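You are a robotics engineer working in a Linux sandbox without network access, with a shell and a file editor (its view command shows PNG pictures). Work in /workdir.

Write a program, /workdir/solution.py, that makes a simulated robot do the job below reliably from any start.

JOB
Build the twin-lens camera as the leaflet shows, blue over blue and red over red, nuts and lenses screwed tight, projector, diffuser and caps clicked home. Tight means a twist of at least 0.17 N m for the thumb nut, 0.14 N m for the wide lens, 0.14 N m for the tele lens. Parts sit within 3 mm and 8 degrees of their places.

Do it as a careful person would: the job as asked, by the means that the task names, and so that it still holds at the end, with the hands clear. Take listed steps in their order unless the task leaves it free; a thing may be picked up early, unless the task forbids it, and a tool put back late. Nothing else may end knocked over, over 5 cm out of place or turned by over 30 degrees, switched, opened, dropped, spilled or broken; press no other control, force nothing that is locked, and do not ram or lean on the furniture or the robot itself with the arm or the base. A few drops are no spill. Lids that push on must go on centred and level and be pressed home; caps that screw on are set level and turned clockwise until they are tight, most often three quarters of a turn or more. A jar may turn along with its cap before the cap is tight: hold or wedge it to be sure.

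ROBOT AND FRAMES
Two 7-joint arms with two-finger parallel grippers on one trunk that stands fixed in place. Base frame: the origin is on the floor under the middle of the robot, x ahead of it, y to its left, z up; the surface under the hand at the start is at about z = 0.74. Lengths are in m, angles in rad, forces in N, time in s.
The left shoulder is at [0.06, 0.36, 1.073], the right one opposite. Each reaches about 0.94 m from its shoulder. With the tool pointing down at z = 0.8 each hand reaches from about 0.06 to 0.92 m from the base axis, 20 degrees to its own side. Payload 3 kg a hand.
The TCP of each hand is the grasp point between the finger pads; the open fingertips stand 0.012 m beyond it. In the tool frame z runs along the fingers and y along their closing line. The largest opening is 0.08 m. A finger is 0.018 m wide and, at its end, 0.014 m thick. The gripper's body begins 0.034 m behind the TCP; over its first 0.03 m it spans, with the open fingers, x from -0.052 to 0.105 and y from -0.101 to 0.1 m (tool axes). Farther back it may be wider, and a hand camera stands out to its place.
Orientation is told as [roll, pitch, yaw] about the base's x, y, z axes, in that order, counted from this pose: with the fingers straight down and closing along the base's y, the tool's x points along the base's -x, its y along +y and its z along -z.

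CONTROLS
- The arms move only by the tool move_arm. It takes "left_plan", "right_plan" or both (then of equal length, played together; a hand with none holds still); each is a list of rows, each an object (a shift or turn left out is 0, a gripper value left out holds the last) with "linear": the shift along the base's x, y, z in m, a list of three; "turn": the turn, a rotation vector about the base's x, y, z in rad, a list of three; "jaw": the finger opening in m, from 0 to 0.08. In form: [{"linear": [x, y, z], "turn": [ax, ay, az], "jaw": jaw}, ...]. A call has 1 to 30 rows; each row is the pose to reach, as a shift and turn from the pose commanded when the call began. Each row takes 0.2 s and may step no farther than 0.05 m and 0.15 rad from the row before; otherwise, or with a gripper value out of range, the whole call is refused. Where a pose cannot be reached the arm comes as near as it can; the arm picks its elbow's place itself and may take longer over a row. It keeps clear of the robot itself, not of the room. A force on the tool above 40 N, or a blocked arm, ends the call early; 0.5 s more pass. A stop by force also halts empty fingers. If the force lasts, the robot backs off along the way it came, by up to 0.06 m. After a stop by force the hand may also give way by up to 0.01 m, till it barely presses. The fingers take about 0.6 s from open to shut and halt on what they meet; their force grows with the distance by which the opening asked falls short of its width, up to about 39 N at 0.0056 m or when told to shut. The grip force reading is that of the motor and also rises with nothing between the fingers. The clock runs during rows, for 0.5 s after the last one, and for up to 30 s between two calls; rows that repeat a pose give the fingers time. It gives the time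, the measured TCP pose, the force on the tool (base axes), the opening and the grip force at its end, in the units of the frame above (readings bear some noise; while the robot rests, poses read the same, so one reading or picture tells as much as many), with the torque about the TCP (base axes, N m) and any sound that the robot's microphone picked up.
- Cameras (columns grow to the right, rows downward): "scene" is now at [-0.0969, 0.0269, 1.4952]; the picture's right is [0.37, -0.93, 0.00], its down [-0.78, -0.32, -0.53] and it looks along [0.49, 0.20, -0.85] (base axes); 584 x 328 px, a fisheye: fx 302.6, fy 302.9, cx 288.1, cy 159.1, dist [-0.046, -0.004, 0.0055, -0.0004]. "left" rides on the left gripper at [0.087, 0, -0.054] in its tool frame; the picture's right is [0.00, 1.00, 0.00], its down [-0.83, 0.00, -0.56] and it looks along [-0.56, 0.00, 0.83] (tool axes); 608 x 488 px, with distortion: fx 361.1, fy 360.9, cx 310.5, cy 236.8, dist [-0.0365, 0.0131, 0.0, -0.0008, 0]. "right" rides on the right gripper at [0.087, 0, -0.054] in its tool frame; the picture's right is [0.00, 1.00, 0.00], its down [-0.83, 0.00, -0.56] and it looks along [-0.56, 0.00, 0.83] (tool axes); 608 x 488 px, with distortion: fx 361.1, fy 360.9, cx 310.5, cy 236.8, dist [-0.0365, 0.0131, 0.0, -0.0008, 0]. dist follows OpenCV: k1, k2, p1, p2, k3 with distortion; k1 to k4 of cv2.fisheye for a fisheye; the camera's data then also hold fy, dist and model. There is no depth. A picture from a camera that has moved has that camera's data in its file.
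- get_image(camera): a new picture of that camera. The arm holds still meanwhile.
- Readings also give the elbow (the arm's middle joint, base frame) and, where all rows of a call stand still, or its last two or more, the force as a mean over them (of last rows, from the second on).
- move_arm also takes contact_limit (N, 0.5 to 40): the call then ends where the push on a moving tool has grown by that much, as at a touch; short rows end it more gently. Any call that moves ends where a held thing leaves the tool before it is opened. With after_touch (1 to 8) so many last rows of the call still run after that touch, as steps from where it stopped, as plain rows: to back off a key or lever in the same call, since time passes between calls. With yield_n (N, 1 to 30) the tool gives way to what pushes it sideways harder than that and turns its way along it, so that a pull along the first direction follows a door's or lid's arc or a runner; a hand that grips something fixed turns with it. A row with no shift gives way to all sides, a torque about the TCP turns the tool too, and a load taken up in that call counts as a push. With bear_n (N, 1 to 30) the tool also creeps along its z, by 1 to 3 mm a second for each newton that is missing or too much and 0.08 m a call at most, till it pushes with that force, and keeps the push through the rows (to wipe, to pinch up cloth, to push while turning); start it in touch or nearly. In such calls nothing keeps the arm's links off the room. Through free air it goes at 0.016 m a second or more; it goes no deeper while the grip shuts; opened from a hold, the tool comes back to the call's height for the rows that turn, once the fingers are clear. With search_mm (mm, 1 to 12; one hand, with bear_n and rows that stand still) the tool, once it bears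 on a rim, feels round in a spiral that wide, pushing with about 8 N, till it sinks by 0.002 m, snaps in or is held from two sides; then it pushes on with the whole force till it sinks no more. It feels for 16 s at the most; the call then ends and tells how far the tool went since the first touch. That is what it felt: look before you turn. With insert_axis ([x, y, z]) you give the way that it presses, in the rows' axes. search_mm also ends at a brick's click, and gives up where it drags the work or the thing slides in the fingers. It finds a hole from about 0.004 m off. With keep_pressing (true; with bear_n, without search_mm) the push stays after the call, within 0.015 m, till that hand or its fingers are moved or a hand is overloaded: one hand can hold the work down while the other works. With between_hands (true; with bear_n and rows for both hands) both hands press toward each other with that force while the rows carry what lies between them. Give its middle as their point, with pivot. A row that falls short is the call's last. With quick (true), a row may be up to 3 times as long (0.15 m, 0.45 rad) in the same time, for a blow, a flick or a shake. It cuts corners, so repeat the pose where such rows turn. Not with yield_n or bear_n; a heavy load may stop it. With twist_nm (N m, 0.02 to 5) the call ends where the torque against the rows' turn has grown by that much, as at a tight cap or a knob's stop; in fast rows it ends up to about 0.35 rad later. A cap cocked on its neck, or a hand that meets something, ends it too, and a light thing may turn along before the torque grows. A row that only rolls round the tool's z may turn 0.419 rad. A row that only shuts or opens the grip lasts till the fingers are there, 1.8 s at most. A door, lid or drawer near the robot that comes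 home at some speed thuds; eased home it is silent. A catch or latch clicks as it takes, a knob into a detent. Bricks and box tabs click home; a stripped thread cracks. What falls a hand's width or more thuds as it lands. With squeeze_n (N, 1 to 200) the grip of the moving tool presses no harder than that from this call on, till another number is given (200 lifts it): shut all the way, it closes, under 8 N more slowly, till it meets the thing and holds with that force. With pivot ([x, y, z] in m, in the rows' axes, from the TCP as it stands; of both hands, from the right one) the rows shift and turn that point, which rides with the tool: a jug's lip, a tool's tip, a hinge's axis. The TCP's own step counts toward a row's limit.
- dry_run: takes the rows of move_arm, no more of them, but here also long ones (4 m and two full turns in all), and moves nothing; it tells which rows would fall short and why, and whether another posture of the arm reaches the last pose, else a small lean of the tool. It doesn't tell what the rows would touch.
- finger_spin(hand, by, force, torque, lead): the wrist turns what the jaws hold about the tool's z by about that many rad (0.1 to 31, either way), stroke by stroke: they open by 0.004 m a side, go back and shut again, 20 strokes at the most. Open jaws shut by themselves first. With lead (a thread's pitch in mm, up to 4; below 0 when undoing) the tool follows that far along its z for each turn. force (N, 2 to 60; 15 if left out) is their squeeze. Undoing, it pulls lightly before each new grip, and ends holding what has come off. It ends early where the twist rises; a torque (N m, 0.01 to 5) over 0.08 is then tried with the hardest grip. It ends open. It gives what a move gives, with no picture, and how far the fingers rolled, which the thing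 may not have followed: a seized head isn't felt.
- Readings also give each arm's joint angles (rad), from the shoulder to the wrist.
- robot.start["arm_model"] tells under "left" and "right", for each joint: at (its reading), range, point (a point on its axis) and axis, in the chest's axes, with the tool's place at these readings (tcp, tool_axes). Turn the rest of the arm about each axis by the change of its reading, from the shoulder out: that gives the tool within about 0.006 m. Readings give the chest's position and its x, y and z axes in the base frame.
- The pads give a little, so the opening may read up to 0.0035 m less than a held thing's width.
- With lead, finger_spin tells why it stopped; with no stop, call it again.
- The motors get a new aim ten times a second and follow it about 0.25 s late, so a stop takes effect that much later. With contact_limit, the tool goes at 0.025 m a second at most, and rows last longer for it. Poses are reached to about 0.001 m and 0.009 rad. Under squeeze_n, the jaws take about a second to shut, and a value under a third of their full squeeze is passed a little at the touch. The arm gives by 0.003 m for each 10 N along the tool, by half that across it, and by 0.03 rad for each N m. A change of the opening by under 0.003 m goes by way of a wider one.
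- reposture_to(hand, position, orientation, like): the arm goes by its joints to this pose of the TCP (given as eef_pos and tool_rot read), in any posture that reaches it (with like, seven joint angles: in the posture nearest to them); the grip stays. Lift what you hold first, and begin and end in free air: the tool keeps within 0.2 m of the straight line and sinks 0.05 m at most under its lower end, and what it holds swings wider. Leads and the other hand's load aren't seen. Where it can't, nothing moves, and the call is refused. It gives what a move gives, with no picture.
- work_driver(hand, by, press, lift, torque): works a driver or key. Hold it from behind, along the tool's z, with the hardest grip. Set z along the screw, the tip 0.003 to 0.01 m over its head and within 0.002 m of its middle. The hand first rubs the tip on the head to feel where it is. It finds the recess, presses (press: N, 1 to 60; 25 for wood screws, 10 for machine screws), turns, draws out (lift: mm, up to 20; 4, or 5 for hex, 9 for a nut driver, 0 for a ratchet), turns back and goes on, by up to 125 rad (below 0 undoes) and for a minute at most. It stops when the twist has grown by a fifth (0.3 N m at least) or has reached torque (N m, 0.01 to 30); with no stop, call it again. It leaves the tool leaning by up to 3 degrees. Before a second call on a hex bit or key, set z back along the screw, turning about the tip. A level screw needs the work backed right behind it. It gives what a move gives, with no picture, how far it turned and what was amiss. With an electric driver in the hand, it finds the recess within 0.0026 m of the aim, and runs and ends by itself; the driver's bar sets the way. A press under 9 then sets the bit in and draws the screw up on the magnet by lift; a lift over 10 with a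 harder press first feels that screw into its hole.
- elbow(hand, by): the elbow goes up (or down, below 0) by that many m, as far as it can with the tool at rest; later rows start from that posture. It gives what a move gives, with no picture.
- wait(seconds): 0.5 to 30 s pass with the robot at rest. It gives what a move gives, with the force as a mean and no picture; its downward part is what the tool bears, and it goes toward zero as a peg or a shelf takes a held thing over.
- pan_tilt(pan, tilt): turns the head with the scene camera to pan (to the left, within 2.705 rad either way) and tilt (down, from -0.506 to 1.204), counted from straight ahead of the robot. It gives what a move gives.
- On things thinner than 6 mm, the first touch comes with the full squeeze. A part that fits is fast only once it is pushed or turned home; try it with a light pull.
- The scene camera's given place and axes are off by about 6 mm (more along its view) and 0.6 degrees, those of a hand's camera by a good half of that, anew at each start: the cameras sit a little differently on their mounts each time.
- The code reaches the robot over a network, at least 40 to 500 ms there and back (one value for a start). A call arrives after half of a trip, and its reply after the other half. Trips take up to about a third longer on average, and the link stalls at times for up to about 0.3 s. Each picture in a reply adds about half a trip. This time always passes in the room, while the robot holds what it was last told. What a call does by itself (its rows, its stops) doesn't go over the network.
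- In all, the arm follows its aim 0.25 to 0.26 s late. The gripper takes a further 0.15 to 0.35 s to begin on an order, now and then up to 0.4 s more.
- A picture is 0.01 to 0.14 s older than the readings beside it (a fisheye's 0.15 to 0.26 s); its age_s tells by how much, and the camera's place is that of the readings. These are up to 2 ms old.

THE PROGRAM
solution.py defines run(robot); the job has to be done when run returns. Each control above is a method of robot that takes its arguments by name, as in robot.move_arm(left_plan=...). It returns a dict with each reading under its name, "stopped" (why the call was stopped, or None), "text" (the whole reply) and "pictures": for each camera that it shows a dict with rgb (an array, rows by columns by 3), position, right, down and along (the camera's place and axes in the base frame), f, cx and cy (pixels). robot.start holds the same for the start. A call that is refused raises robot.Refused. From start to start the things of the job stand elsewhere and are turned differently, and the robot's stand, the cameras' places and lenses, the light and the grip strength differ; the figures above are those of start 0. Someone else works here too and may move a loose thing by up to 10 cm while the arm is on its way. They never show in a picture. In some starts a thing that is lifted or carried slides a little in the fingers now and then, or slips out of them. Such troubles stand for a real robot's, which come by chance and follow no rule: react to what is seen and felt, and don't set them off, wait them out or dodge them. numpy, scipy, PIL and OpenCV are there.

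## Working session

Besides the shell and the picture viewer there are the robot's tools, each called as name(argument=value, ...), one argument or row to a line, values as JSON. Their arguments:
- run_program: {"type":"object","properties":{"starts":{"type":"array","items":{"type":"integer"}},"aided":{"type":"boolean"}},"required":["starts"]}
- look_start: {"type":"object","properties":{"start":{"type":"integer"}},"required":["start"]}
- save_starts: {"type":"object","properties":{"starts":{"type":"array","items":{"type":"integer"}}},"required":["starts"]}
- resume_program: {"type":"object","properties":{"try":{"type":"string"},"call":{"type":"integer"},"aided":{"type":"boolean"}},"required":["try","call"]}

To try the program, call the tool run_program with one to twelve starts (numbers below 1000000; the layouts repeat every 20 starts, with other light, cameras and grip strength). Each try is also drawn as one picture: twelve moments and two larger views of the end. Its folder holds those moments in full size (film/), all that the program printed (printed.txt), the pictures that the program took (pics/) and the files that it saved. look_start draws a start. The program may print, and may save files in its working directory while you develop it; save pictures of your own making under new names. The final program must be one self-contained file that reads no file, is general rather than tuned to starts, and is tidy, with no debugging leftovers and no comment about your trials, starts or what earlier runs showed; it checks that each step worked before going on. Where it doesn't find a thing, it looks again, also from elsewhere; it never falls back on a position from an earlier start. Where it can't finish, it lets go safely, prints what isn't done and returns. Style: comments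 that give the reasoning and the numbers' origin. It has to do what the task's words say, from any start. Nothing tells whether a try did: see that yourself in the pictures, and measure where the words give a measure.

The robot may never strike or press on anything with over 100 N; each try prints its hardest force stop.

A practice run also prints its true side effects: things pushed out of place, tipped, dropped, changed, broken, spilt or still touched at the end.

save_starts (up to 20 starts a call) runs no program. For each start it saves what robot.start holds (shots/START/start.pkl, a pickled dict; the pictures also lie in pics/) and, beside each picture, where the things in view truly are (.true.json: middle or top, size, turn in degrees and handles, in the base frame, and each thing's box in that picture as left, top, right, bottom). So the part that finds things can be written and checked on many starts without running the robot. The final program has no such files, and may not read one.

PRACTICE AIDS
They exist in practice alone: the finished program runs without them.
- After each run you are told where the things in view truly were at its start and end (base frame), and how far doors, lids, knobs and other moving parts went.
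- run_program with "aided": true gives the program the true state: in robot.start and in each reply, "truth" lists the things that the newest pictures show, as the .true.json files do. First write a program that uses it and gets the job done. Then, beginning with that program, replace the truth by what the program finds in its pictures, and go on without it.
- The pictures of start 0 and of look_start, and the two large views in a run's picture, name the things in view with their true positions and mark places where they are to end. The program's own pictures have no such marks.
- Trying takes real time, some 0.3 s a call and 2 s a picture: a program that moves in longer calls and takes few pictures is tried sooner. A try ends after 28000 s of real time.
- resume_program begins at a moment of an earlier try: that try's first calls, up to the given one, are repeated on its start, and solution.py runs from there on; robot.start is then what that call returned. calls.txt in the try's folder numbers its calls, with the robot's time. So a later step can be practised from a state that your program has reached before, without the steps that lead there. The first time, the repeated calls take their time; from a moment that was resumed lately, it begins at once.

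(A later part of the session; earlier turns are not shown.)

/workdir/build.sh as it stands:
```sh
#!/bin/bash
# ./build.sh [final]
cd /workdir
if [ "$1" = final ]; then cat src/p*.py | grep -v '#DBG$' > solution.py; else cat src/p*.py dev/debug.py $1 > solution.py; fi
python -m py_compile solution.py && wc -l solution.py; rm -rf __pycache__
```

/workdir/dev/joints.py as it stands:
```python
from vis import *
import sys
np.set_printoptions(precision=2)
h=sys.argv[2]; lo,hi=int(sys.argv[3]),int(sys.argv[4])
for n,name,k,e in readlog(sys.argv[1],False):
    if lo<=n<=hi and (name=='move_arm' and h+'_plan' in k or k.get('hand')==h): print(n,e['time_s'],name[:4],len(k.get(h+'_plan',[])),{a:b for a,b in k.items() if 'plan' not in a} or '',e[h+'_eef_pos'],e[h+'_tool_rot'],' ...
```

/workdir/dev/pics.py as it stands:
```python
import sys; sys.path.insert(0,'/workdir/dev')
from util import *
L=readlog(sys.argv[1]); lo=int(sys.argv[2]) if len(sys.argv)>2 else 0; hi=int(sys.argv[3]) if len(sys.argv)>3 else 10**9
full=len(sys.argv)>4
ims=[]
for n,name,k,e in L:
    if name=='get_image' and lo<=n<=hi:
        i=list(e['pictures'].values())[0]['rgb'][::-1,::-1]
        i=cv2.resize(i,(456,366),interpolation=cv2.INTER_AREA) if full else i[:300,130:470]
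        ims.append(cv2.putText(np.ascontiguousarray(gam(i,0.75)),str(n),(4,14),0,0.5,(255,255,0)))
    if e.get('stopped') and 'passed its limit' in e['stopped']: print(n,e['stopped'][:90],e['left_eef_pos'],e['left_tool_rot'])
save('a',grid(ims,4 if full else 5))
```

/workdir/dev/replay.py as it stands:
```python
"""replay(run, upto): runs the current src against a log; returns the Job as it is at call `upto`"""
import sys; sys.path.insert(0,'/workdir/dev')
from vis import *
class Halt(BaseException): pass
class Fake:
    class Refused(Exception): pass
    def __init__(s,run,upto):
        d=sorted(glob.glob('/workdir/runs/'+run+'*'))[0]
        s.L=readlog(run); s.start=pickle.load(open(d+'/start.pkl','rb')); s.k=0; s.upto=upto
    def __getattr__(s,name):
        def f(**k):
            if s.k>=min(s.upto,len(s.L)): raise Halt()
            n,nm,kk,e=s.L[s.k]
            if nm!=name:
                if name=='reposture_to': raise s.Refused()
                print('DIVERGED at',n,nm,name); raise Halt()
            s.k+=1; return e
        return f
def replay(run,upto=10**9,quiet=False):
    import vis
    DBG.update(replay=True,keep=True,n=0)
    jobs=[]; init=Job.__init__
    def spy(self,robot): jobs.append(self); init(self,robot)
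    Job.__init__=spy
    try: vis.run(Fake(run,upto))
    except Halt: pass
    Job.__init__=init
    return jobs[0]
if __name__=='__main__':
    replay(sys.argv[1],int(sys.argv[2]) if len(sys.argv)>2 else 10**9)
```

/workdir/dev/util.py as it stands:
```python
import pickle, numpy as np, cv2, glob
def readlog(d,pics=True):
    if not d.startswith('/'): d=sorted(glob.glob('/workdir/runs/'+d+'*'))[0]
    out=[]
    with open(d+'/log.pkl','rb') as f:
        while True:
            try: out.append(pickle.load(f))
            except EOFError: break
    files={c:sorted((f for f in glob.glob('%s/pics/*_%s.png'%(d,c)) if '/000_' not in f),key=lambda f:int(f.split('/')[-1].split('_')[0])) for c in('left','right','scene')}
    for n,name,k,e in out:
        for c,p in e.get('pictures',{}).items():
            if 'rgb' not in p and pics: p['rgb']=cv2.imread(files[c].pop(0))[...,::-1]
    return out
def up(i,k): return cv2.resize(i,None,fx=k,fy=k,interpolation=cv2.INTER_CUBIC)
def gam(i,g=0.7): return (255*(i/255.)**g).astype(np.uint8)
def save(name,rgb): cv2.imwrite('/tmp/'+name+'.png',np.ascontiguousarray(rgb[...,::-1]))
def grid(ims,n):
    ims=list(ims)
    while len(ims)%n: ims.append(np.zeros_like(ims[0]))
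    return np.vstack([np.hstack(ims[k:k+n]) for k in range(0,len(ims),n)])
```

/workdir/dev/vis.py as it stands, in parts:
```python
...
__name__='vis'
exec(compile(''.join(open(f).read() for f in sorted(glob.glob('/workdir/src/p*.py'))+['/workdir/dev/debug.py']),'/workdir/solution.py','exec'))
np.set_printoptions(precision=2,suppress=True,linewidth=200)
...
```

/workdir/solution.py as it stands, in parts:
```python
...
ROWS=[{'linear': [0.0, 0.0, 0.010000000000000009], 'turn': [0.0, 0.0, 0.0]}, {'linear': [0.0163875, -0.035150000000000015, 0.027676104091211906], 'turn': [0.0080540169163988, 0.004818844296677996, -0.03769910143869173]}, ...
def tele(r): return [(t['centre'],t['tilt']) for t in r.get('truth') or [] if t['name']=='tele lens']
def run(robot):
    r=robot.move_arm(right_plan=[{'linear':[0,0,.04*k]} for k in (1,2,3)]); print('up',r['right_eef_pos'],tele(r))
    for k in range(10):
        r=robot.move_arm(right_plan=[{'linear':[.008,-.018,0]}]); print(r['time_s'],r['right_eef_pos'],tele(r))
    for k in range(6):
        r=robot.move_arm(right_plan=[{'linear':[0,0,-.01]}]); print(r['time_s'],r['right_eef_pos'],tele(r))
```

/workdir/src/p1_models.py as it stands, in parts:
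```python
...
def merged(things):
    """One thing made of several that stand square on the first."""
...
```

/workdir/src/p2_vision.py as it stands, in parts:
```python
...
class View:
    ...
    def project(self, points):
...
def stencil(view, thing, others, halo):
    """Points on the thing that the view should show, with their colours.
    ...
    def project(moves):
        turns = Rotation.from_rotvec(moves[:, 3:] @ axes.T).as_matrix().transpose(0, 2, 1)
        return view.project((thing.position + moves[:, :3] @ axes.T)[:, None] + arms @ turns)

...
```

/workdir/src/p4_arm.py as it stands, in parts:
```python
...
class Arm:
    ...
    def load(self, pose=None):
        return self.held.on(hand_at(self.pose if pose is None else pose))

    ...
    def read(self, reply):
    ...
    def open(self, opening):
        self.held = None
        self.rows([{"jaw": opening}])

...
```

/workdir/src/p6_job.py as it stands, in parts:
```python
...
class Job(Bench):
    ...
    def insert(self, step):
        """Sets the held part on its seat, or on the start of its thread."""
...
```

resume_program(
  try="021_start122",
  call=144,
  aided=true,
)

```text
start 122: the program ran to its end; ended at 225 s after 17 calls; force stops 0; side effects: none; picture: runs/023_start122/film.png
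truly, at the start (base frame, m): camera base middle [0.484, 0.246, 0.771], turned -105.0 degrees; sensor board middle [0.443, 0.43, 0.747], turned 73.0 degrees; filter cell middle [0.599, 0.23, 0.747], turned 171.0 degrees; light baffle middle [0.336, 0.528, 0.751], turned 57.0 degrees; sensor board middle [0.412, 0.071, 0.747], turned 9.0 degrees; filter cell middle [0.467, 0.547, 0.747], turned 57.0 degrees; light baffle middle [0.506, 0.63, 0.751], turned -47.0 degrees; spacer middle [0.654, 0.106, 0.755], turned 145.0 degrees; front plate middle [0.614, 0.527, 0.759], turned -71.0 degrees; thumb nut middle [0.655, 0.215, 0.747], turned -151.0 degrees; thumb nut middle [0.498, 0.053, 0.747], turned 60.0 degrees; dot projector middle [0.385, -0.051, 0.753], turned -178.0 degrees; diffuser middle [0.664, -0.052, 0.749], turned 13.0 degrees; wide lens middle [0.498, -0.111, 0.76], turned 101.0 degrees; lens cap middle [0.322, -0.098, 0.746], turned 119.0 degrees; tele lens middle [0.349, 0.065, 0.77], turned -7.0 degrees
truly, at the end (base frame, m): camera base middle [0.484, 0.246, 0.771], turned -105.0 degrees; sensor board middle [0.498, 0.294, 0.769], turned 75.0 degrees; filter cell middle [0.599, 0.23, 0.747], turned 171.0 degrees; light baffle middle [0.336, 0.528, 0.751], turned 57.0 degrees; sensor board middle [0.34, 0.179, 0.747], turned 80.0 degrees; light baffle middle [0.506, 0.63, 0.751], turned -47.0 degrees; spacer middle [0.654, 0.106, 0.755], turned 145.0 degrees; front plate middle [0.614, 0.527, 0.759], turned -71.0 degrees; thumb nut middle [0.655, 0.215, 0.747], turned -151.0 degrees; thumb nut middle [0.498, 0.053, 0.747], turned 60.0 degrees; dot projector middle [0.385, -0.051, 0.753], turned -178.0 degrees; diffuser middle [0.664, -0.052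, 0.749], turned 13.0 degrees; wide lens middle [0.498, -0.111, 0.76], turned 101.0 degrees; lens cap middle [0.322, -0.098, 0.746], turned 119.0 degrees; tele lens middle [0.349, 0.065, 0.77], turned -7.0 degrees; lens cap middle [0.672, -0.137, 0.746], turned 92.0 degrees
up [0.3369, 0.184, 0.9089] [([0.349, 0.065, 0.77], 0)]
212.6 [0.3456, 0.1658, 0.9082] [([0.349, 0.065, 0.77], 0)]
213.5 [0.3526, 0.148, 0.9099] [([0.349, 0.065, 0.77], 0)]
214.3 [0.3604, 0.1295, 0.9093] [([0.349, 0.065, 0.77], 0)]
215.1 [0.3677, 0.1113, 0.9098] [([0.349, 0.065, 0.77], 0)]
216.0 [0.3769, 0.0926, 0.9088] [([0.349, 0.065, 0.77], 0)]
216.8 [0.3851, 0.0742, 0.9085] [([0.349, 0.065, 0.77], 0)]
217.8 [0.3931, 0.0563, 0.9079] [([0.349, 0.065, 0.77], 0)]
218.6 [0.4022, 0.0385, 0.9091] [([0.349, 0.065, 0.77], 0)]
219.4 [0.4093, 0.0207, 0.9098] [([0.349, 0.065, 0.77], 0)]
220.3 [0.4176, 0.0029, 0.9094] [([0.349, 0.065, 0.77], 0)]
221.1 [0.4178, 0.003, 0.8993] [([0.349, 0.065, 0.77], 0)]
222.1 [0.4167, 0.0027, 0.8901] [([0.349, 0.065, 0.77], 0)]
222.9 [0.4167, 0.0019, 0.88] [([0.349, 0.065, 0.77], 0)]
223.7 [0.4168, 0.0009, 0.8701] [([0.349, 0.065, 0.77], 0)]
224.6 [0.4166, 0.0026, 0.8592] [([0.349, 0.065, 0.77], 0)]
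225.4 [0.4165, 0.0027, 0.8482] [([0.349, 0.065, 0.77], 0)]
```

```bash
cd /workdir && python - <<'EOF'
s=open('/workdir/solution.py').read()
i=s.index('def run(robot)')
s=s[:i]+'''def run(robot):
    last=np.zeros(6)
    for row in ROWS[:5]:
        now=np.r_[row['linear'],row['turn']]; d=(now-last)/3; last=now
        for k in range(3):
            r=robot.move_arm(right_plan=[{'linear':d[:3].tolist(),'turn':d[3:].tolist()}]); print(r['time_s'],r['right_eef_pos'],r['right_ft_force'],r['right_joint angles'],tele(r))
'''
open('/workdir/solution.py','w').write(s)
EOF
```

```text
(no output)
```

resume_program(
  try="021_start122",
  call=144,
  aided=true,
)

```text
start 122: the program ran to its end; ended at 223 s after 15 calls; force stops 0; side effects: none; picture: runs/024_start122/film.png
truly, at the start (base frame, m): camera base middle [0.484, 0.246, 0.771], turned -105.0 degrees; sensor board middle [0.443, 0.43, 0.747], turned 73.0 degrees; filter cell middle [0.599, 0.23, 0.747], turned 171.0 degrees; light baffle middle [0.336, 0.528, 0.751], turned 57.0 degrees; sensor board middle [0.412, 0.071, 0.747], turned 9.0 degrees; filter cell middle [0.467, 0.547, 0.747], turned 57.0 degrees; light baffle middle [0.506, 0.63, 0.751], turned -47.0 degrees; spacer middle [0.654, 0.106, 0.755], turned 145.0 degrees; front plate middle [0.614, 0.527, 0.759], turned -71.0 degrees; thumb nut middle [0.655, 0.215, 0.747], turned -151.0 degrees; thumb nut middle [0.498, 0.053, 0.747], turned 60.0 degrees; dot projector middle [0.385, -0.051, 0.753], turned -178.0 degrees; diffuser middle [0.664, -0.052, 0.749], turned 13.0 degrees; wide lens middle [0.498, -0.111, 0.76], turned 101.0 degrees; lens cap middle [0.322, -0.098, 0.746], turned 119.0 degrees;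 tele lens middle [0.349, 0.065, 0.77], turned -7.0 degrees
truly, at the end (base frame, m): camera base middle [0.484, 0.246, 0.771], turned -105.0 degrees; sensor board middle [0.498, 0.294, 0.769], turned 75.0 degrees; filter cell middle [0.599, 0.23, 0.747], turned 171.0 degrees; light baffle middle [0.336, 0.528, 0.751], turned 57.0 degrees; sensor board middle [0.34, 0.179, 0.747], turned 80.0 degrees; light baffle middle [0.506, 0.63, 0.751], turned -47.0 degrees; spacer middle [0.654, 0.106, 0.755], turned 145.0 degrees; front plate middle [0.614, 0.527, 0.759], turned -71.0 degrees; thumb nut middle [0.655, 0.215, 0.747], turned -151.0 degrees; thumb nut middle [0.498, 0.053, 0.747], turned 60.0 degrees; dot projector middle [0.385, -0.051, 0.753], turned -178.0 degrees; diffuser middle [0.664, -0.052, 0.749], turned 13.0 degrees; wide lens middle [0.498, -0.111, 0.76], turned 101.0 degrees; lens cap middle [0.322, -0.098, 0.746], turned 119.0 degrees; tele lens middle [0.314, -0.012, 0.756], turned -25.0 degrees; lens cap middle [0.672, -0.137, 0.746], turned 92.0 degrees
211.4 [0.3375, 0.1836, 0.7926] [0.2, 0.1, -0.1] [0.995, 0.649, 0.129, 1.895, -0.323, 0.705, -0.815] [([0.349, 0.065, 0.77], 0)]
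212.2 [0.3377, 0.1823, 0.7956] [-0.5, 0.1, -0.6] [0.991, 0.641, 0.131, 1.901, -0.323, 0.709, -0.817] [([0.349, 0.065, 0.77], 0)]
213.1 [0.3376, 0.1835, 0.7986] [0.6, 1.6, 0.1] [0.991, 0.635, 0.133, 1.899, -0.321, 0.716, -0.819] [([0.349, 0.065, 0.77], 0)]
213.9 [0.342, 0.171, 0.8054] [-0.1, 0.4, -0.1] [0.974, 0.6, 0.133, 1.939, -0.318, 0.707, -0.826] [([0.349, 0.065, 0.77], 0)]
214.7 [0.3464, 0.1593, 0.8113] [-0.5, -0.6, -0.3] [0.956, 0.569, 0.133, 1.979, -0.312, 0.695, -0.829] [([0.349, 0.065, 0.77], 0)]
215.6 [0.3533, 0.1476, 0.8168] [0.0, 0.1, 0.2] [0.934, 0.539, 0.134, 2.018, -0.305, 0.677, -0.843] [([0.349, 0.065, 0.77], 0)]
216.4 [0.359, 0.1352, 0.8214] [-0.5, -0.3, -0.6] [0.916, 0.511, 0.131, 2.049, -0.302, 0.674, -0.852] [([0.349, 0.065, 0.77], 0)]
217.2 [0.3642, 0.1237, 0.8274] [0.6, -0.2, -1.4] [0.899, 0.482, 0.129, 2.079, -0.298, 0.668, -0.862] [([0.349, 0.065, 0.77], 0)]
218.0 [0.3717, 0.1114, 0.8342] [0.1, -0.3, -0.4] [0.874, 0.452, 0.129, 2.112, -0.288, 0.656, -0.878] [([0.33, 0.023, 0.771], 12)]
218.9 [0.3754, 0.1008, 0.8404] [1.2, -1.0, -0.4] [0.86, 0.422, 0.127, 2.138, -0.281, 0.66, -0.883] [([0.314, -0.012, 0.756], 90)]
219.7 [0.3812, 0.0892, 0.8459] [-0.6, 0.5, 0.9] [0.838, 0.398, 0.129, 2.161, -0.265, 0.665, -0.908] [([0.314, -0.012, 0.756], 90)]
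220.5 [0.3864, 0.0777, 0.8519] [0.2, -0.2, 0.5] [0.819, 0.37, 0.129, 2.187, -0.255, 0.66, -0.922] [([0.314, -0.012, 0.756], 90)]
221.5 [0.3919, 0.0653, 0.8585] [0.8, -1.4, 1.0] [0.796, 0.339, 0.127, 2.218, -0.243, 0.651, -0.937] [([0.314, -0.012, 0.756], 90)]
222.3 [0.3967, 0.0531, 0.8647] [0.0, -0.2, 0.4] [0.778, 0.309, 0.124, 2.244, -0.236, 0.653, -0.951] [([0.314, -0.012, 0.756], 90)]
223.1 [0.4032, 0.0412, 0.8708] [0.7, -0.4, -0.4] [0.761, 0.284, 0.119, 2.264, -0.229, 0.654, -0.97] [([0.314, -0.012, 0.756], 90)]
```

```bash
cd /workdir && ./build.sh; F="grep -v -e unwind -e stock"; for s in 124 127; do echo == $s; $F runs/021_start$s/printed.txt | grep -B5 -A6 -e 'met something beside' | cut -c1-200; done; for s in 126 127; do echo == $s; $F runs/021_start$s/printed.txt | grep -B5 -A6 -e 'no room to seat' -e 'not well between' | cut -c1-200; done;  $F runs/021_start129/printed.txt | grep -B10 -A6 'passed its limit' | cut -c1-260
```

```text
1552 solution.py
== 124
[100 136s]   wrong [(0.86, 'diffuser'), (0.84, 'diffuser'), (0.82, 'nut'), (0.87, 'diffuser'), (0.89, 'diffuser'), (0.75, 'baffle'), (0.84, 'diffuser'), (0.88, 'diffuser'), (0.74, 'baffle'), (0.72, 's
 [750.8 498.  739.3]]
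[100 136s] == board -50
[105 163s]   pick board [0.1 0.7 0. ] 0.92 T[ 0.1 -0.1  0.7]yaw-0
[108 166s]   pick board [-0.2 -0.1  0. ] 0.93 T[0.2 0.  0.7]yaw-0
board: the hand met something beside the board
[117 181s]   pick board [0.1 0.1 0. ] 0.92 T[ 0.1 -0.1  0.7]yaw-0
[120 183s]   pick board [0.2 0.2 0. ] 0.9 T[-0.1 -0.3  0.7]yaw-0
[129 192s]   held [ 0.2 -0.2 15.2] 0.0257 0.76 T[-0.  -0.   0.7]yaw0
[135 201s]   grip [0.  0.  0.1] [ 0.   0.4 -0.9] 0.71 0.88 T[0.2 0.7 0.6]yaw0 T[0.2 0.7 0.7]yaw-0
[135 201s]   work [-0.2 -0.4  0. ] -0.0041 0.71 0.93 T[0.2 0.8 0.6]yaw0
[135 201s]   host [ 0. -0.  0.] -0.0001 0.7
== 127
[130 182s]   work [-0.1 -0.1  0. ] 0.0001 0.82 0.95 T[-0.3 -0.1  0.3]yaw0
[130 182s]   confirm board [ 0.2 -0.6  0. ] -0.0047 0.84 0.94 T[-0.5  0.2  0.5]yaw0 T[-0.3 -0.3  0.5]yaw0
[130 182s] == board 50
[134 188s]   pick board [-0.3  0.5  0. ] 0.93 T[0.  0.  0.5]yaw-0
[137 190s]   pick board [-0.  -0.4  0. ] 0.96 T[0.  0.4 0.5]yaw-0
board: the hand met something beside the board
[144 199s]   pick board [0.3 0.5 0. ] 0.96 T[-0.3 -0.1  0.5]yaw-0
[147 201s]   pick board [ 0.2 -0.3  0. ] 0.95 T[-0.4  0.2  0.5]yaw-0
board: the hand met something beside the board
[154 211s]   pick board [-0.4  0.2  0. ] 0.94 T[-0.   0.   0.5]yaw-0
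[157 213s]   pick board [ 0.1 -0.   0. ] 0.95 T[-0.1  0.   0.5]yaw-0
board: the hand met something beside the board
[163 221s]   pick board [ 0.1 -0.   0. ] 0.96 T[-0.2  0.1  0.5]yaw-0
[166 223s]   pick board [0.1 0.1 0. ] 0.95 T[-0.3 -0.   0.5]yaw-0
[174 230s]   held [-0.2 -0.  16. ] 0.0256 0.94 T[-0.5 -0.2  0.5]yaw-0
board: there is no room to seat the board
[176 234s]   set down left board [ 0.6  0.1  0.8 -0.  -0.  -1.6]
[183 244s]   pick board [-0.4 -0.5  0. ] 0.96 T[-0.3 -0.1  0.5]yaw0
== 126
[228 386s]   confirm board [0.1 0.6 0. ] 0.0005 0.75 0.89 T[ 0.4 -0.2  0. ]yaw1 T[0.5 0.4 0. ]yaw1
[228 386s] == board 50
[232 391s]   pick board [-0.8  0.3  0. ] 0.97 T[ 0.3 -0.5  0. ]yaw0
[235 394s]   pick board [ 0.1 -0.2  0. ] 0.96 T[ 0.2 -0.3  0. ]yaw0
[244 405s]   held [ 0.2  0.2 16.4] 0.0256 0.94 T[-0.2  0.2  0. ]yaw0
board: there is no room to seat the board
[246 408s]   set down left board [ 0.4  0.4  0.8 -0.   0.  -0.7]
[253 420s]   pick board [0.  0.2 0. ] 0.95 T[ 0.2 -0.1  0. ]yaw0
[256 422s]   pick board [0.2 0.1 0. ] 0.95 T[ 0.1 -0.2  0. ]yaw0
[263 431s]   held [-0.3 -0.1 15.7] 0.0257 0.95 T[0. 0. 0.]yaw0
board: there is no room to seat the board
[265 434s]   set down left board [ 0.4  0.4  0.8  0.   0.  -0.7]
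[272 448s]   pick board [0.2 0.2 0. ] 0.92 T[0.2 0.1 0. ]yaw-0
[275 450s]   pick board [0.1 0.1 0. ] 0.96 T[0.1 0.  0. ]yaw-0
[283 460s]   held [-0.2 -0.1 16.7] 0.0255 0.94 T[ 0.1 -0.1  0. ]yaw-0
board: the board left the fingers
[290 473s] seek board [(0.92, array([419.2, 403.4, 740. ]))]
--
[816 1246s]   set down right wide [ 0.5 -0.1  0.8  0.   0.   1.3]
[826 1264s]   pick wide [-0.2 -1.3  0. ] 0.96 T[ 0.6  0.2 -0.1]
[829 1267s]   pick wide [0.3 0.  0. ] 0.96 T[ 0.3  0.2 -0.1]
[836 1276s]   held [ 0.   0.1 31.6] 0.0394 0.96 T[ 0.3  0.5 -0.1]
[843 1289s]   grip [3.9 0.  4.7] [-0. -7.  0.] 0.37 0.69 T[ -0.3  -0.9 -14.7] T[ 1.2  5.3 -9.8]
wide: the wide is not well between the fingers
[844 1291s]   set down left wide [ 0.5  0.2  0.8  0.   0.  -0.6]
[851 1302s]   pick wide [-0.8  0.4  0. ] 0.97 T[-1.   0.5 -0.1]
[854 1305s]   pick wide [-0.2  0.2  0. ] 0.96 T[-0.8  0.3 -0.1]
[863 1316s]   held [-0.5  0.1 32.2] 0.0398 0.91 T[-0.3  0.7 -0.1]
[869 1326s]   grip [-0.3  0.   0.1] [-0.  -0.2  0. ] 0.73 0.9 T[-0.  -0.4 -0.2] T[-0.1 -0.7 -0.1]
[869 1326s]   work [-0.4  1.7  0. ] 0.0048 0.71 0.9 T[-0.6 -0.6 -0.1]yaw0
== 127
[157 213s]   pick board [ 0.1 -0.   0. ] 0.95 T[-0.1  0.   0.5]yaw-0
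board: the hand met something beside the board
[163 221s]   pick board [ 0.1 -0.   0. ] 0.96 T[-0.2  0.1  0.5]yaw-0
[166 223s]   pick board [0.1 0.1 0. ] 0.95 T[-0.3 -0.   0.5]yaw-0
[174 230s]   held [-0.2 -0.  16. ] 0.0256 0.94 T[-0.5 -0.2  0.5]yaw-0
board: there is no room to seat the board
[176 234s]   set down left board [ 0.6  0.1  0.8 -0.  -0.  -1.6]
[183 244s]   pick board [-0.4 -0.5  0. ] 0.96 T[-0.3 -0.1  0.5]yaw0
[186 246s]   pick board [ 0.4 -0.1  0. ] 0.97 T[-0.7 -0.   0.5]yaw0
[198 256s]   held [ 0.5 -0.2 15.5] 0.0256 0.91 T[-0.5  0.4  0.5]yaw0
board: there is no room to seat the board
[200 259s]   set down left board [ 0.6  0.   0.8  0.  -0.  -1.6]
[207 272s]   pick board [-0.2  0.7  0. ] 0.96 T[0.1 0.4 0.5]yaw0
[210 274s]   pick board [ 0.2 -0.1  0. ] 0.96 T[-0.1  0.5  0.5]yaw0
[218 281s]   held [ 0.  -0.3 16.1] 0.0256 0.86 T[-0.3 -0.2  0.5]yaw0
[224 287s]   grip [ 0.1 -0.  -0. ] [-0.   0.1 -0.6] 0.8 0.86 T[-0.8 -0.8  0.7]yaw-0 T[-0.8 -0.8  0.7]yaw-1
[224 287s]   work [0.  0.2 0. ] -0.0004 0.75 0.9 T[-0.3 -0.2  0.3]yaw0
[484 649s]   confirm spacer [-0.5 -1.4  0. ] 0.0 0.63 0.95 T[-0.1  0.7  1. ] T[-0.6 -0.7  1. ]
[484 649s] == plate 0
[487 655s]   pick plate [-0.5 -0.2  0. ] 0.98 T[0.3 0.6 1.1]yaw-0
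[490 657s]   pick plate [ 0.1 -0.3  0. ] 0.97 T[0.2 1.  1.1]yaw-0
[497 664s]   held [-0.3  0.1  7.5] 0.048 0.89 T[-0.7  1.1  1.1]yaw0
[501 670s]   work [-0.3  0.1  0. ] 0.0059 0.71 0.82 T[-0.4 -0.3  0.9]yaw-1
[506 675s]   grip [ 1.  -0.  -0.6] [0.  0.5 0. ] 0.53 0.97 T[-0.7  0.7  1.1]yaw1 T[-0.4 -0.2  0.4]yaw1
[506 675s]   grip changed
[507 676s]   aim T[-0.2 -0.1  0.4]yaw0 T[-0.4 -0.3  0.9]yaw-1
[508 678s]   touch 5.6  T[-0.1 -0.7  0.4]yaw0
[509 686s]   STOP stopped in row 2 (left hand): the force on the tool passed its limit at 40 N (the readings are from after the stop); the commanded pose is now the mea [474.8 -55.3 794.    0.    0.  -73.3]
[509 686s]   search 0.2  T[ 0.4 -0.4  0.8]yaw0
[513 689s]   work [-0.   0.2  0. ] 0.0024 0.65 0.71 T[-1.4  2.5  0.9]yaw0
[513 689s]   confirm plate [-0.   0.6  0. ] 0.0109 0.66 0.97 T[-0.3  0.9  1.1]yaw1 T[-0.4  1.5  1.1]yaw1
[513 689s] == nut -98
[517 699s]   pick nut [0.2 0.7 0. ] 0.99 T[-0.2 -0.4  1. ]
[520 701s]   pick nut [ 0.2 -0.   0. ] 1.0 T[-0.4 -0.4  1. ]
```

```bash
cd /workdir/dev && python - <<'EOF'
from util import *
L=readlog('021_start122',pics=False)
for n,nm,k,e in L:
    if n==145:
        for t in e['truth']:
            if t['name'] in('tele lens','sensor board'): print(t)
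for r,name in(('021_start121','spacer'),('021_start121','front plate'),('021_start126','sensor board'),('021_start125','tele lens'),('021_start120','spacer')):
    L=readlog(r,pics=False)
    print(r,name)
    prev=None
    for n,nm,k,e in L:
        if 'left_opening' not in e: continue
        if e.get('stopped') and 'left the tool' in e['stopped'] or r.endswith('126') and 283<=n<=286:
            for m,_,kk,ee in L[n-4:n+1]:
                if 'left_opening' in ee: print('   ',m,ee['time_s'],len(kk.get('left_plan',[])),ee['left_eef_pos'],ee['left_opening'],ee['left_grasp_force'],[(t['centre'],t['tilt']) for t in ee['truth'] if t['name']==name],(ee['stopped'] or '')[:40],[l for l in ee['text'].splitlines() if 'heard' in l])
            if r.endswith('126'): break
EOF
```

```text
{'name': 'sensor board', 'centre': [0.498, 0.294, 0.769], 'size': [0.038, 0.038, 0.014], 'yaw': 75.0, 'tilt': 0, 'foot_top_z': [0.762, 0.776]}
{'name': 'sensor board', 'centre': [0.34, 0.179, 0.747], 'size': [0.038, 0.038, 0.014], 'yaw': 80.0, 'tilt': 0, 'foot_top_z': [0.74, 0.754]}
{'name': 'tele lens', 'centre': [0.314, -0.012, 0.756], 'size': [0.031, 0.031, 0.06], 'yaw': -25.0, 'tilt': 90, 'foot_top_z': [0.736, 0.775]}
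021_start121 spacer
    398 538.5 0 [0.6764, -0.0308, 0.7663] 0.0156 27.6 [([0.676, -0.03, 0.755], 0)]  []
    400 540.0 3 [0.676, -0.0307, 0.787] 0.0156 27.5 [([0.675, -0.029, 0.776], 0)]  []
    401 542.5 10 [0.5908, -0.048, 0.8464] 0.0001 27.5 [([0.658, -0.031, 0.755], 0)] stopped in row 9 (left hand): the held t []
    402 543.8 1 [0.5914, -0.0482, 0.847] 0.0079 0.0 [([0.658, -0.031, 0.755], 0)]  []
    456 621.9 0 [0.5, 0.0503, 0.8299] 0.0478 27.0 [([0.563, 0.142, 0.773], 0), ([0.553, -0.053, 0.773], 0)]  []
    458 624.1 3 [0.5583, 0.0437, 0.8358] 0.0478 27.1 [([0.563, 0.142, 0.773], 0), ([0.553, -0.053, 0.773], 0)]  []
    459 624.9 1 [0.5587, 0.0435, 0.8358] 0.0238 0.6 [([0.563, 0.142, 0.773], 0), ([0.553, -0.053, 0.773], 0)] stopped in row 1 (left hand): the held t []
    460 625.9 1 [0.5585, 0.0435, 0.836] 0.0319 0.1 [([0.563, 0.142, 0.773], 0), ([0.553, -0.053, 0.773], 0)]  []
021_start121 front plate
    398 538.5 0 [0.6764, -0.0308, 0.7663] 0.0156 27.6 [([0.696, 0.358, 0.759], 0)]  []
    400 540.0 3 [0.676, -0.0307, 0.787] 0.0156 27.5 [([0.696, 0.358, 0.759], 0)]  []
    401 542.5 10 [0.5908, -0.048, 0.8464] 0.0001 27.5 [([0.696, 0.358, 0.759], 0)] stopped in row 9 (left hand): the held t []
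    402 543.8 1 [0.5914, -0.0482, 0.847] 0.0079 0.0 [([0.696, 0.358, 0.759], 0)]  []
    456 621.9 0 [0.5, 0.0503, 0.8299] 0.0478 27.0 [([0.5, 0.05, 0.823], 0)]  []
    458 624.1 3 [0.5583, 0.0437, 0.8358] 0.0478 27.1 [([0.558, 0.044, 0.825], 0)]  []
    459 624.9 1 [0.5587, 0.0435, 0.8358] 0.0238 0.6 [([0.558, 0.044, 0.793], 0)] stopped in row 1 (left hand): the held t []
    460 625.9 1 [0.5585, 0.0435, 0.836] 0.0319 0.1 [([0.558, 0.044, 0.793], 0)]  []
021_start126 sensor board
    281 458.6 1 [0.4197, 0.4031, 0.7567] 0.0255 23.8 [([0.42, 0.403, 0.747], 0), ([0.607, 0.18, 0.769], 0)]  []
    282 459.9 0 [0.4198, 0.4031, 0.7567] 0.0255 24.4 [([0.42, 0.403, 0.747], 0), ([0.607, 0.18, 0.769], 0)]  []
    284 461.8 3 [0.4206, 0.4036, 0.7763] 0.0196 0.0 [([0.42, 0.404, 0.747], 0), ([0.607, 0.18, 0.769], 0)]  []
    285 463.4 1 [0.4206, 0.4037, 0.7763] 0.0277 0.1 [([0.42, 0.404, 0.747], 0), ([0.607, 0.18, 0.769], 0)]  []
021_start125 tele lens
    919 1167.0 0 [0.7481, 0.2047, 0.7874] 0.0304 26.3 [([0.747, 0.206, 0.77], 0)]  []
    921 1168.2 2 [0.7471, 0.204, 0.8075] 0.0304 25.6 [([0.746, 0.205, 0.79], 0)]  []
    922 1171.1 22 [0.6741, 0.2149, 0.8986] 0.0001 18.8 [([0.748, 0.239, 0.756], 90)] stopped in row 10 (left hand): the held  []
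    923 1172.3 1 [0.675, 0.2141, 0.898] 0.0079 0.1 [([0.748, 0.239, 0.756], 90)]  []
021_start120 spacer
```

```bash
cd /workdir/dev && python pics.py 021_start125 920 945 full
```

```text
(no output)
```

View /tmp/a.png

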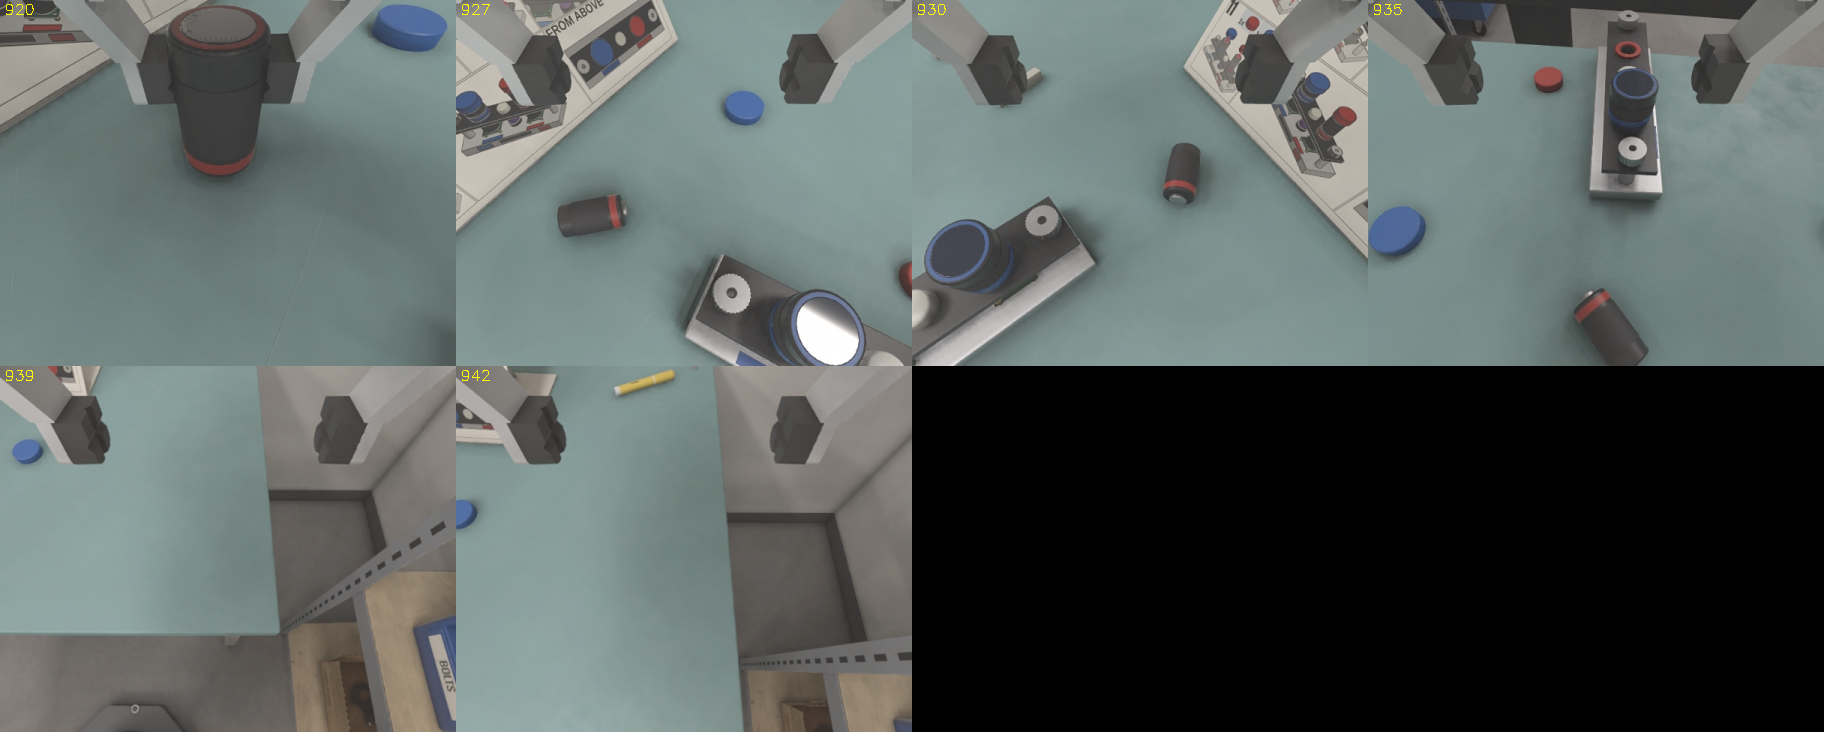

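```bash
cd /workdir/dev && cat > /tmp/t1.py <<'EOF'
import sys; sys.path.insert(0,'/workdir/dev')
from replay import *
import io,contextlib
n=int(sys.argv[2])
with contextlib.redirect_stdout(io.StringIO()) as f: j=replay(sys.argv[1],n)
print(f.getvalue()[-400:])
v=DBG['views'][n]; whole=merged(j.work); others=[j.builder.load()] if j.builder.held else []
P,C=stencil(v,whole,others,True); u=np.rint(v.project(P)).astype(int)
hit=v.masks[C,u[:,1],u[:,0]]
for c in set(C): print(c,(C==c).sum(),hit[C==c].mean())
im=gam(up(v.rgb.astype(np.uint8),2),.7).copy()
for p,h in zip(u,hit):
    if not h: cv2.circle(im,tuple((p*2).tolist()),2,(255,0,255),-1)
save('a',im[::-1,::-1])
EOF
grep -n -m3 -B1 'work .* 0.0 T' ../runs/021_start123/printed.txt | cut -c1-150; grep -c 'work .* 0.0 T' ../runs/021_*/printed.txt; python /tmp/t1.py 021_start123 $(grep -A30 '== nut 98' ../runs/021_start123/printed.txt | grep -m1 'work .* 0.0 T' | sed 's/^\[\([0-9]*\).*/\1/')
```

```text
179-[628 871s]   grip [ 0.4  0.  -0.3] [-0.   0.2 -0. ] 0.94 1.0 T[-0.4  0.2  0.5] T[-0.2  0.5  0.2]
180:[628 871s]   work [ 0.4 -0.5  0. ] 0.0043 0.63 0.0 T[ 0.   0.9 -0.4]yaw0
--
182-[636 887s]   grip [ 0.4  0.  -0.3] [ 0.   0.1 -0. ] 0.96 1.0 T[ 0.4 -0.4 -0.3] T[ 0.5 -0.1 -0.6]
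183:[636 887s]   work [-0.  -0.3  0. ] 0.0035 0.63 0.0 T[ 0.1  0.8 -0.4]yaw0
--
185-[644 904s]   grip [ 0.4 -0.  -0.3] [-0.   0.2  0. ] 0.94 1.0 T[-0.1  0.1 -0.4] T[ 0.1  0.4 -0.7]
186:[644 904s]   work [-0.  -0.1  0. ] 0.0024 0.68 0.0 T[-0.1  0.7 -0.4]yaw0
../runs/021_start120/printed.txt:0
../runs/021_start121/printed.txt:1
../runs/021_start122/printed.txt:0
../runs/021_start123/printed.txt:30
../runs/021_start124/printed.txt:0
../runs/021_start125/printed.txt:0
../runs/021_start126/printed.txt:0
../runs/021_start127/printed.txt:4
../runs/021_start128/printed.txt:26
../runs/021_start129/printed.txt:1
.  ]
[612 848s]   pick nut [ 0.09 -0.07  0.  ] 0.98 T[-0.42 -0.47 -0.23]
[615 852s]   pick nut [-0.   -0.46  0.  ] 0.98 T[-0.42 -0.   -0.23]
[623 860s]   held [ 0.13  0.03 17.28] 0.0232 0.91 T[-0.14 -0.22 -0.23]
[628 871s]   grip [ 0.41  0.   -0.32] [-0.    0.16 -0.  ] 0.94 1.0 T[-0.41  0.18  0.47] T[-0.22  0.52  0.16]
[628 871s]   work [ 0.37 -0.54  0.  ] 0.0043 0.63 0.0 T[ 0.01  0.88 -0.37]yaw0

0 164 0.9939024390243902
1 221 0.9773755656108597
2 264 0.9696969696969697
5 6 0.8333333333333334
6 34 0.8823529411764706
7 5 0.0
```

View /tmp/a.png

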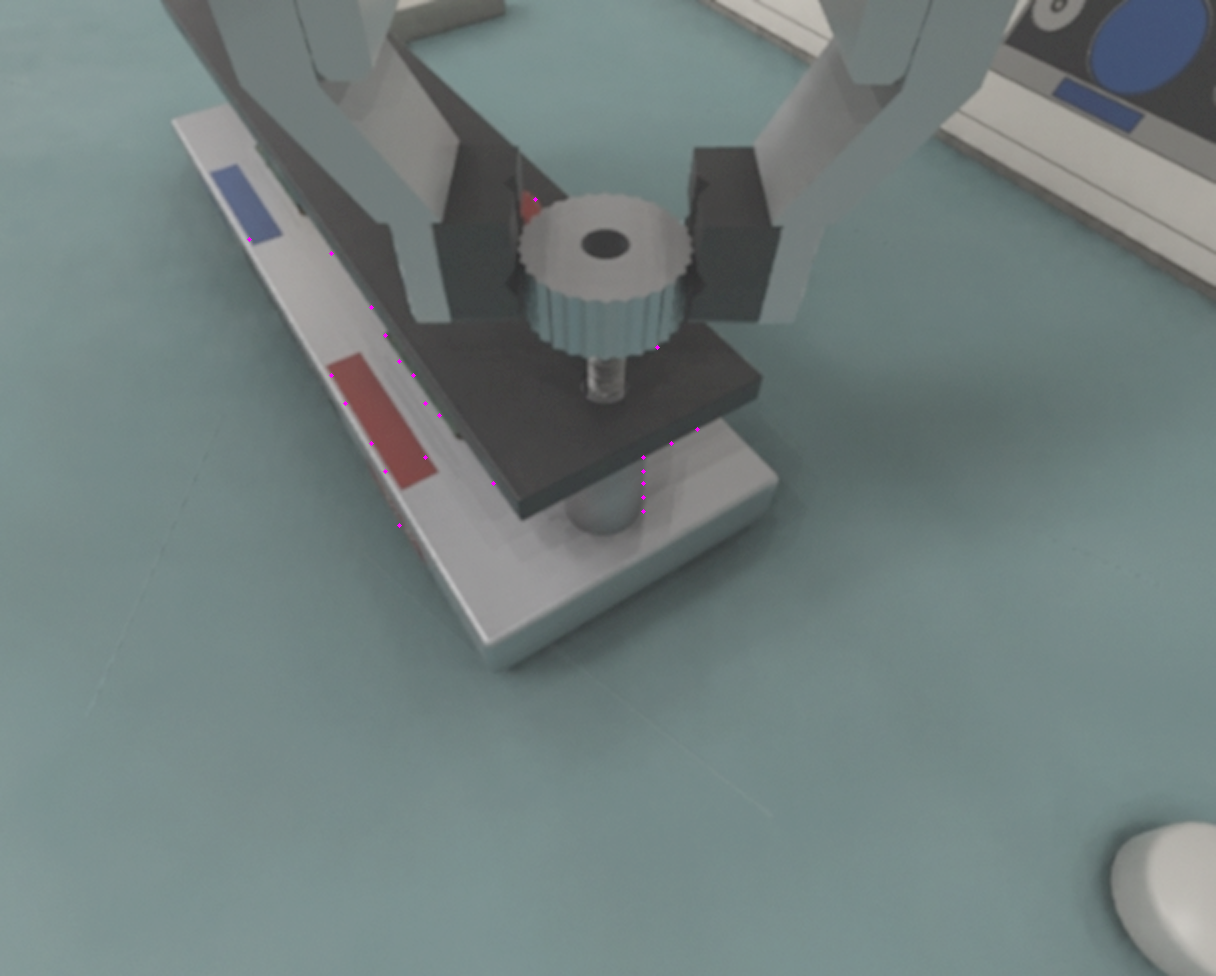

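```bash
cd /workdir/dev && python joints.py 021_start127 left 137 170 | cut -c1-150,200-330 | grep -B1 -i 'stopped'; python joints.py 021_start124 left 108 112 | cut -c1-150,200-330; python joints.py 021_start129 left 506 511 | cut -c1-330;  python - <<'EOF'
from util import *
L=readlog('021_start129',pics=False)
print(L[508][3]['text'][:1200])
EOF
python pics.py 021_start127 134 175
```

```text
109 167.2 move 1  [0.3785, 0.1692, 0.7697] [0.003, -0.002, -2.005] el [0.2179, 0.2966, 1.3517] [0.325, 0.297, 0.122, 2.758, -0.377, 0.091, -1.187] F [
110 168.0 move 1  [0.3775, 0.1689, 0.7696] [-0.002, 0.005, -2.012] el [0.2177, 0.2973, 1.3502] [0.339, 0.295, 0.113, 2.758, -0.386, 0.099, -1.183] F [
111 170.0 move 5 {'contact_limit': 3} [0.3772, 0.1689, 0.7545] [0.002, 0.0, -2.007] el [0.2329, 0.2849, 1.341] [0.386, 0.354, 0.058, 2.74, -0.414, 0.0n row 5 (left hand): the force on the tool changed by as much
112 171.2 move 1  [0.3772, 0.1689, 0.7545] [0.002, 0.0, -2.007] el [0.2329, 0.2849, 1.341] [0.386, 0.354, 0.058, 2.74, -0.414, 0.049, -1.154] F [-0.5,
507 675.6 move 1  [0.4754, -0.0576, 0.8104] [-0.007, 0.003, -1.29] el [0.2407, 0.2152, 1.3027] [0.623, 0.541, 0.159, 2.058, -0.148, 0.559, -0.403] F [-1.0, -0.2, -2.2] 0.0 0.048 
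508 677.8 move 10 {'contact_limit': 3} [0.4753, -0.058, 0.7994] [0.0, -0.004, -1.293] el [0.2457, 0.2089, 1.296] [0.628, 0.565, 0.154, 2.058, -0.159, 0.525, -0.398] F [-1.0, 0.5, -0.7] -0.09 0.048 stopped in row 8 (left hand): the force on the tool changed by as much
509 685.9 move 2 {'bear_n': 8, 'search_mm': 4} [0.4748, -0.0553, 0.794] [0.0, 0.0, -1.279] el [0.2477, 0.2089, 1.2951] [0.628, 0.572, 0.15, 2.061, -0.164, 0.518, -0.38] F [-1.0, 0.5, 1.9] -0.06 0.0479 stopped in row 2 (left hand): the force on the tool passed its limit a
510 687.1 move 1  [0.4747, -0.0553, 0.7939] [0.0, 0.0, -1.277] el [0.2477, 0.2089, 1.2951] [0.628, 0.572, 0.15, 2.061, -0.164, 0.518, -0.38] F [0.5, 0.2, 0.3] 0.01 0.0556 
511 688.2 move 3  [0.4753, -0.0552, 0.8292] [0.0, 0.0, -1.277] el [0.2335, 0.2198, 1.3133] [0.614, 0.496, 0.168, 2.075, -0.147, 0.579, -0.393] F [0.3, -0.1, 0.5] -0.02 0.0556 
time_s: 685.9
left_eef_pos: [0.4748, -0.0553, 0.794]
left_tool_rot: [0.0, 0.0, -1.279]
left_ft_force: [-1.0, 0.5, 1.9]
left_mean force: [-1.3, 0.74, 5.4]
left_moment: [0.1, 0.06, -0.06]
left_opening: 0.0479
left_grasp_force: 24.4
left_joint angles: [0.628, 0.572, 0.15, 2.061, -0.164, 0.518, -0.38]
left_elbow: [0.2477, 0.2089, 1.2951]
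right_eef_pos: [0.6002, -0.3831, 1.0797]
right_tool_rot: [0.004, 0.002, 1.571]
right_ft_force: [-0.2, 0.4, 0.4]
right_mean force: [-0.03, 0.0, 0.02]
right_moment: [0.0, 0.05, 0.01]
right_opening: 0.0233
right_grasp_force: 0.1
right_joint angles: [0.236, -0.026, -0.276, 2.075, -0.01, 1.094, -1.606]
right_elbow: [0.1332, -0.3661, 1.3935]
left joints allow a turn about the tool's z of: [3.84, -3.142]
the left tool went since the first touch: [-0.0004, 0.0027, 0.0]
chest position: [0.0, -0.0002, 1.0731]
chest axes: [[1.0, 0.0, 0.0], [0.0, 1.0, 0.0], [0.0, 0.0, 1.0]]
head pan, tilt: [0.349, 0.944]
stops so far: 1, the hardest at 40 N
stopped in row 2 (left hand): the force on the tool passed its limit at 40 N (the readings are from after the stop); the commanded pose is now the measured one
```

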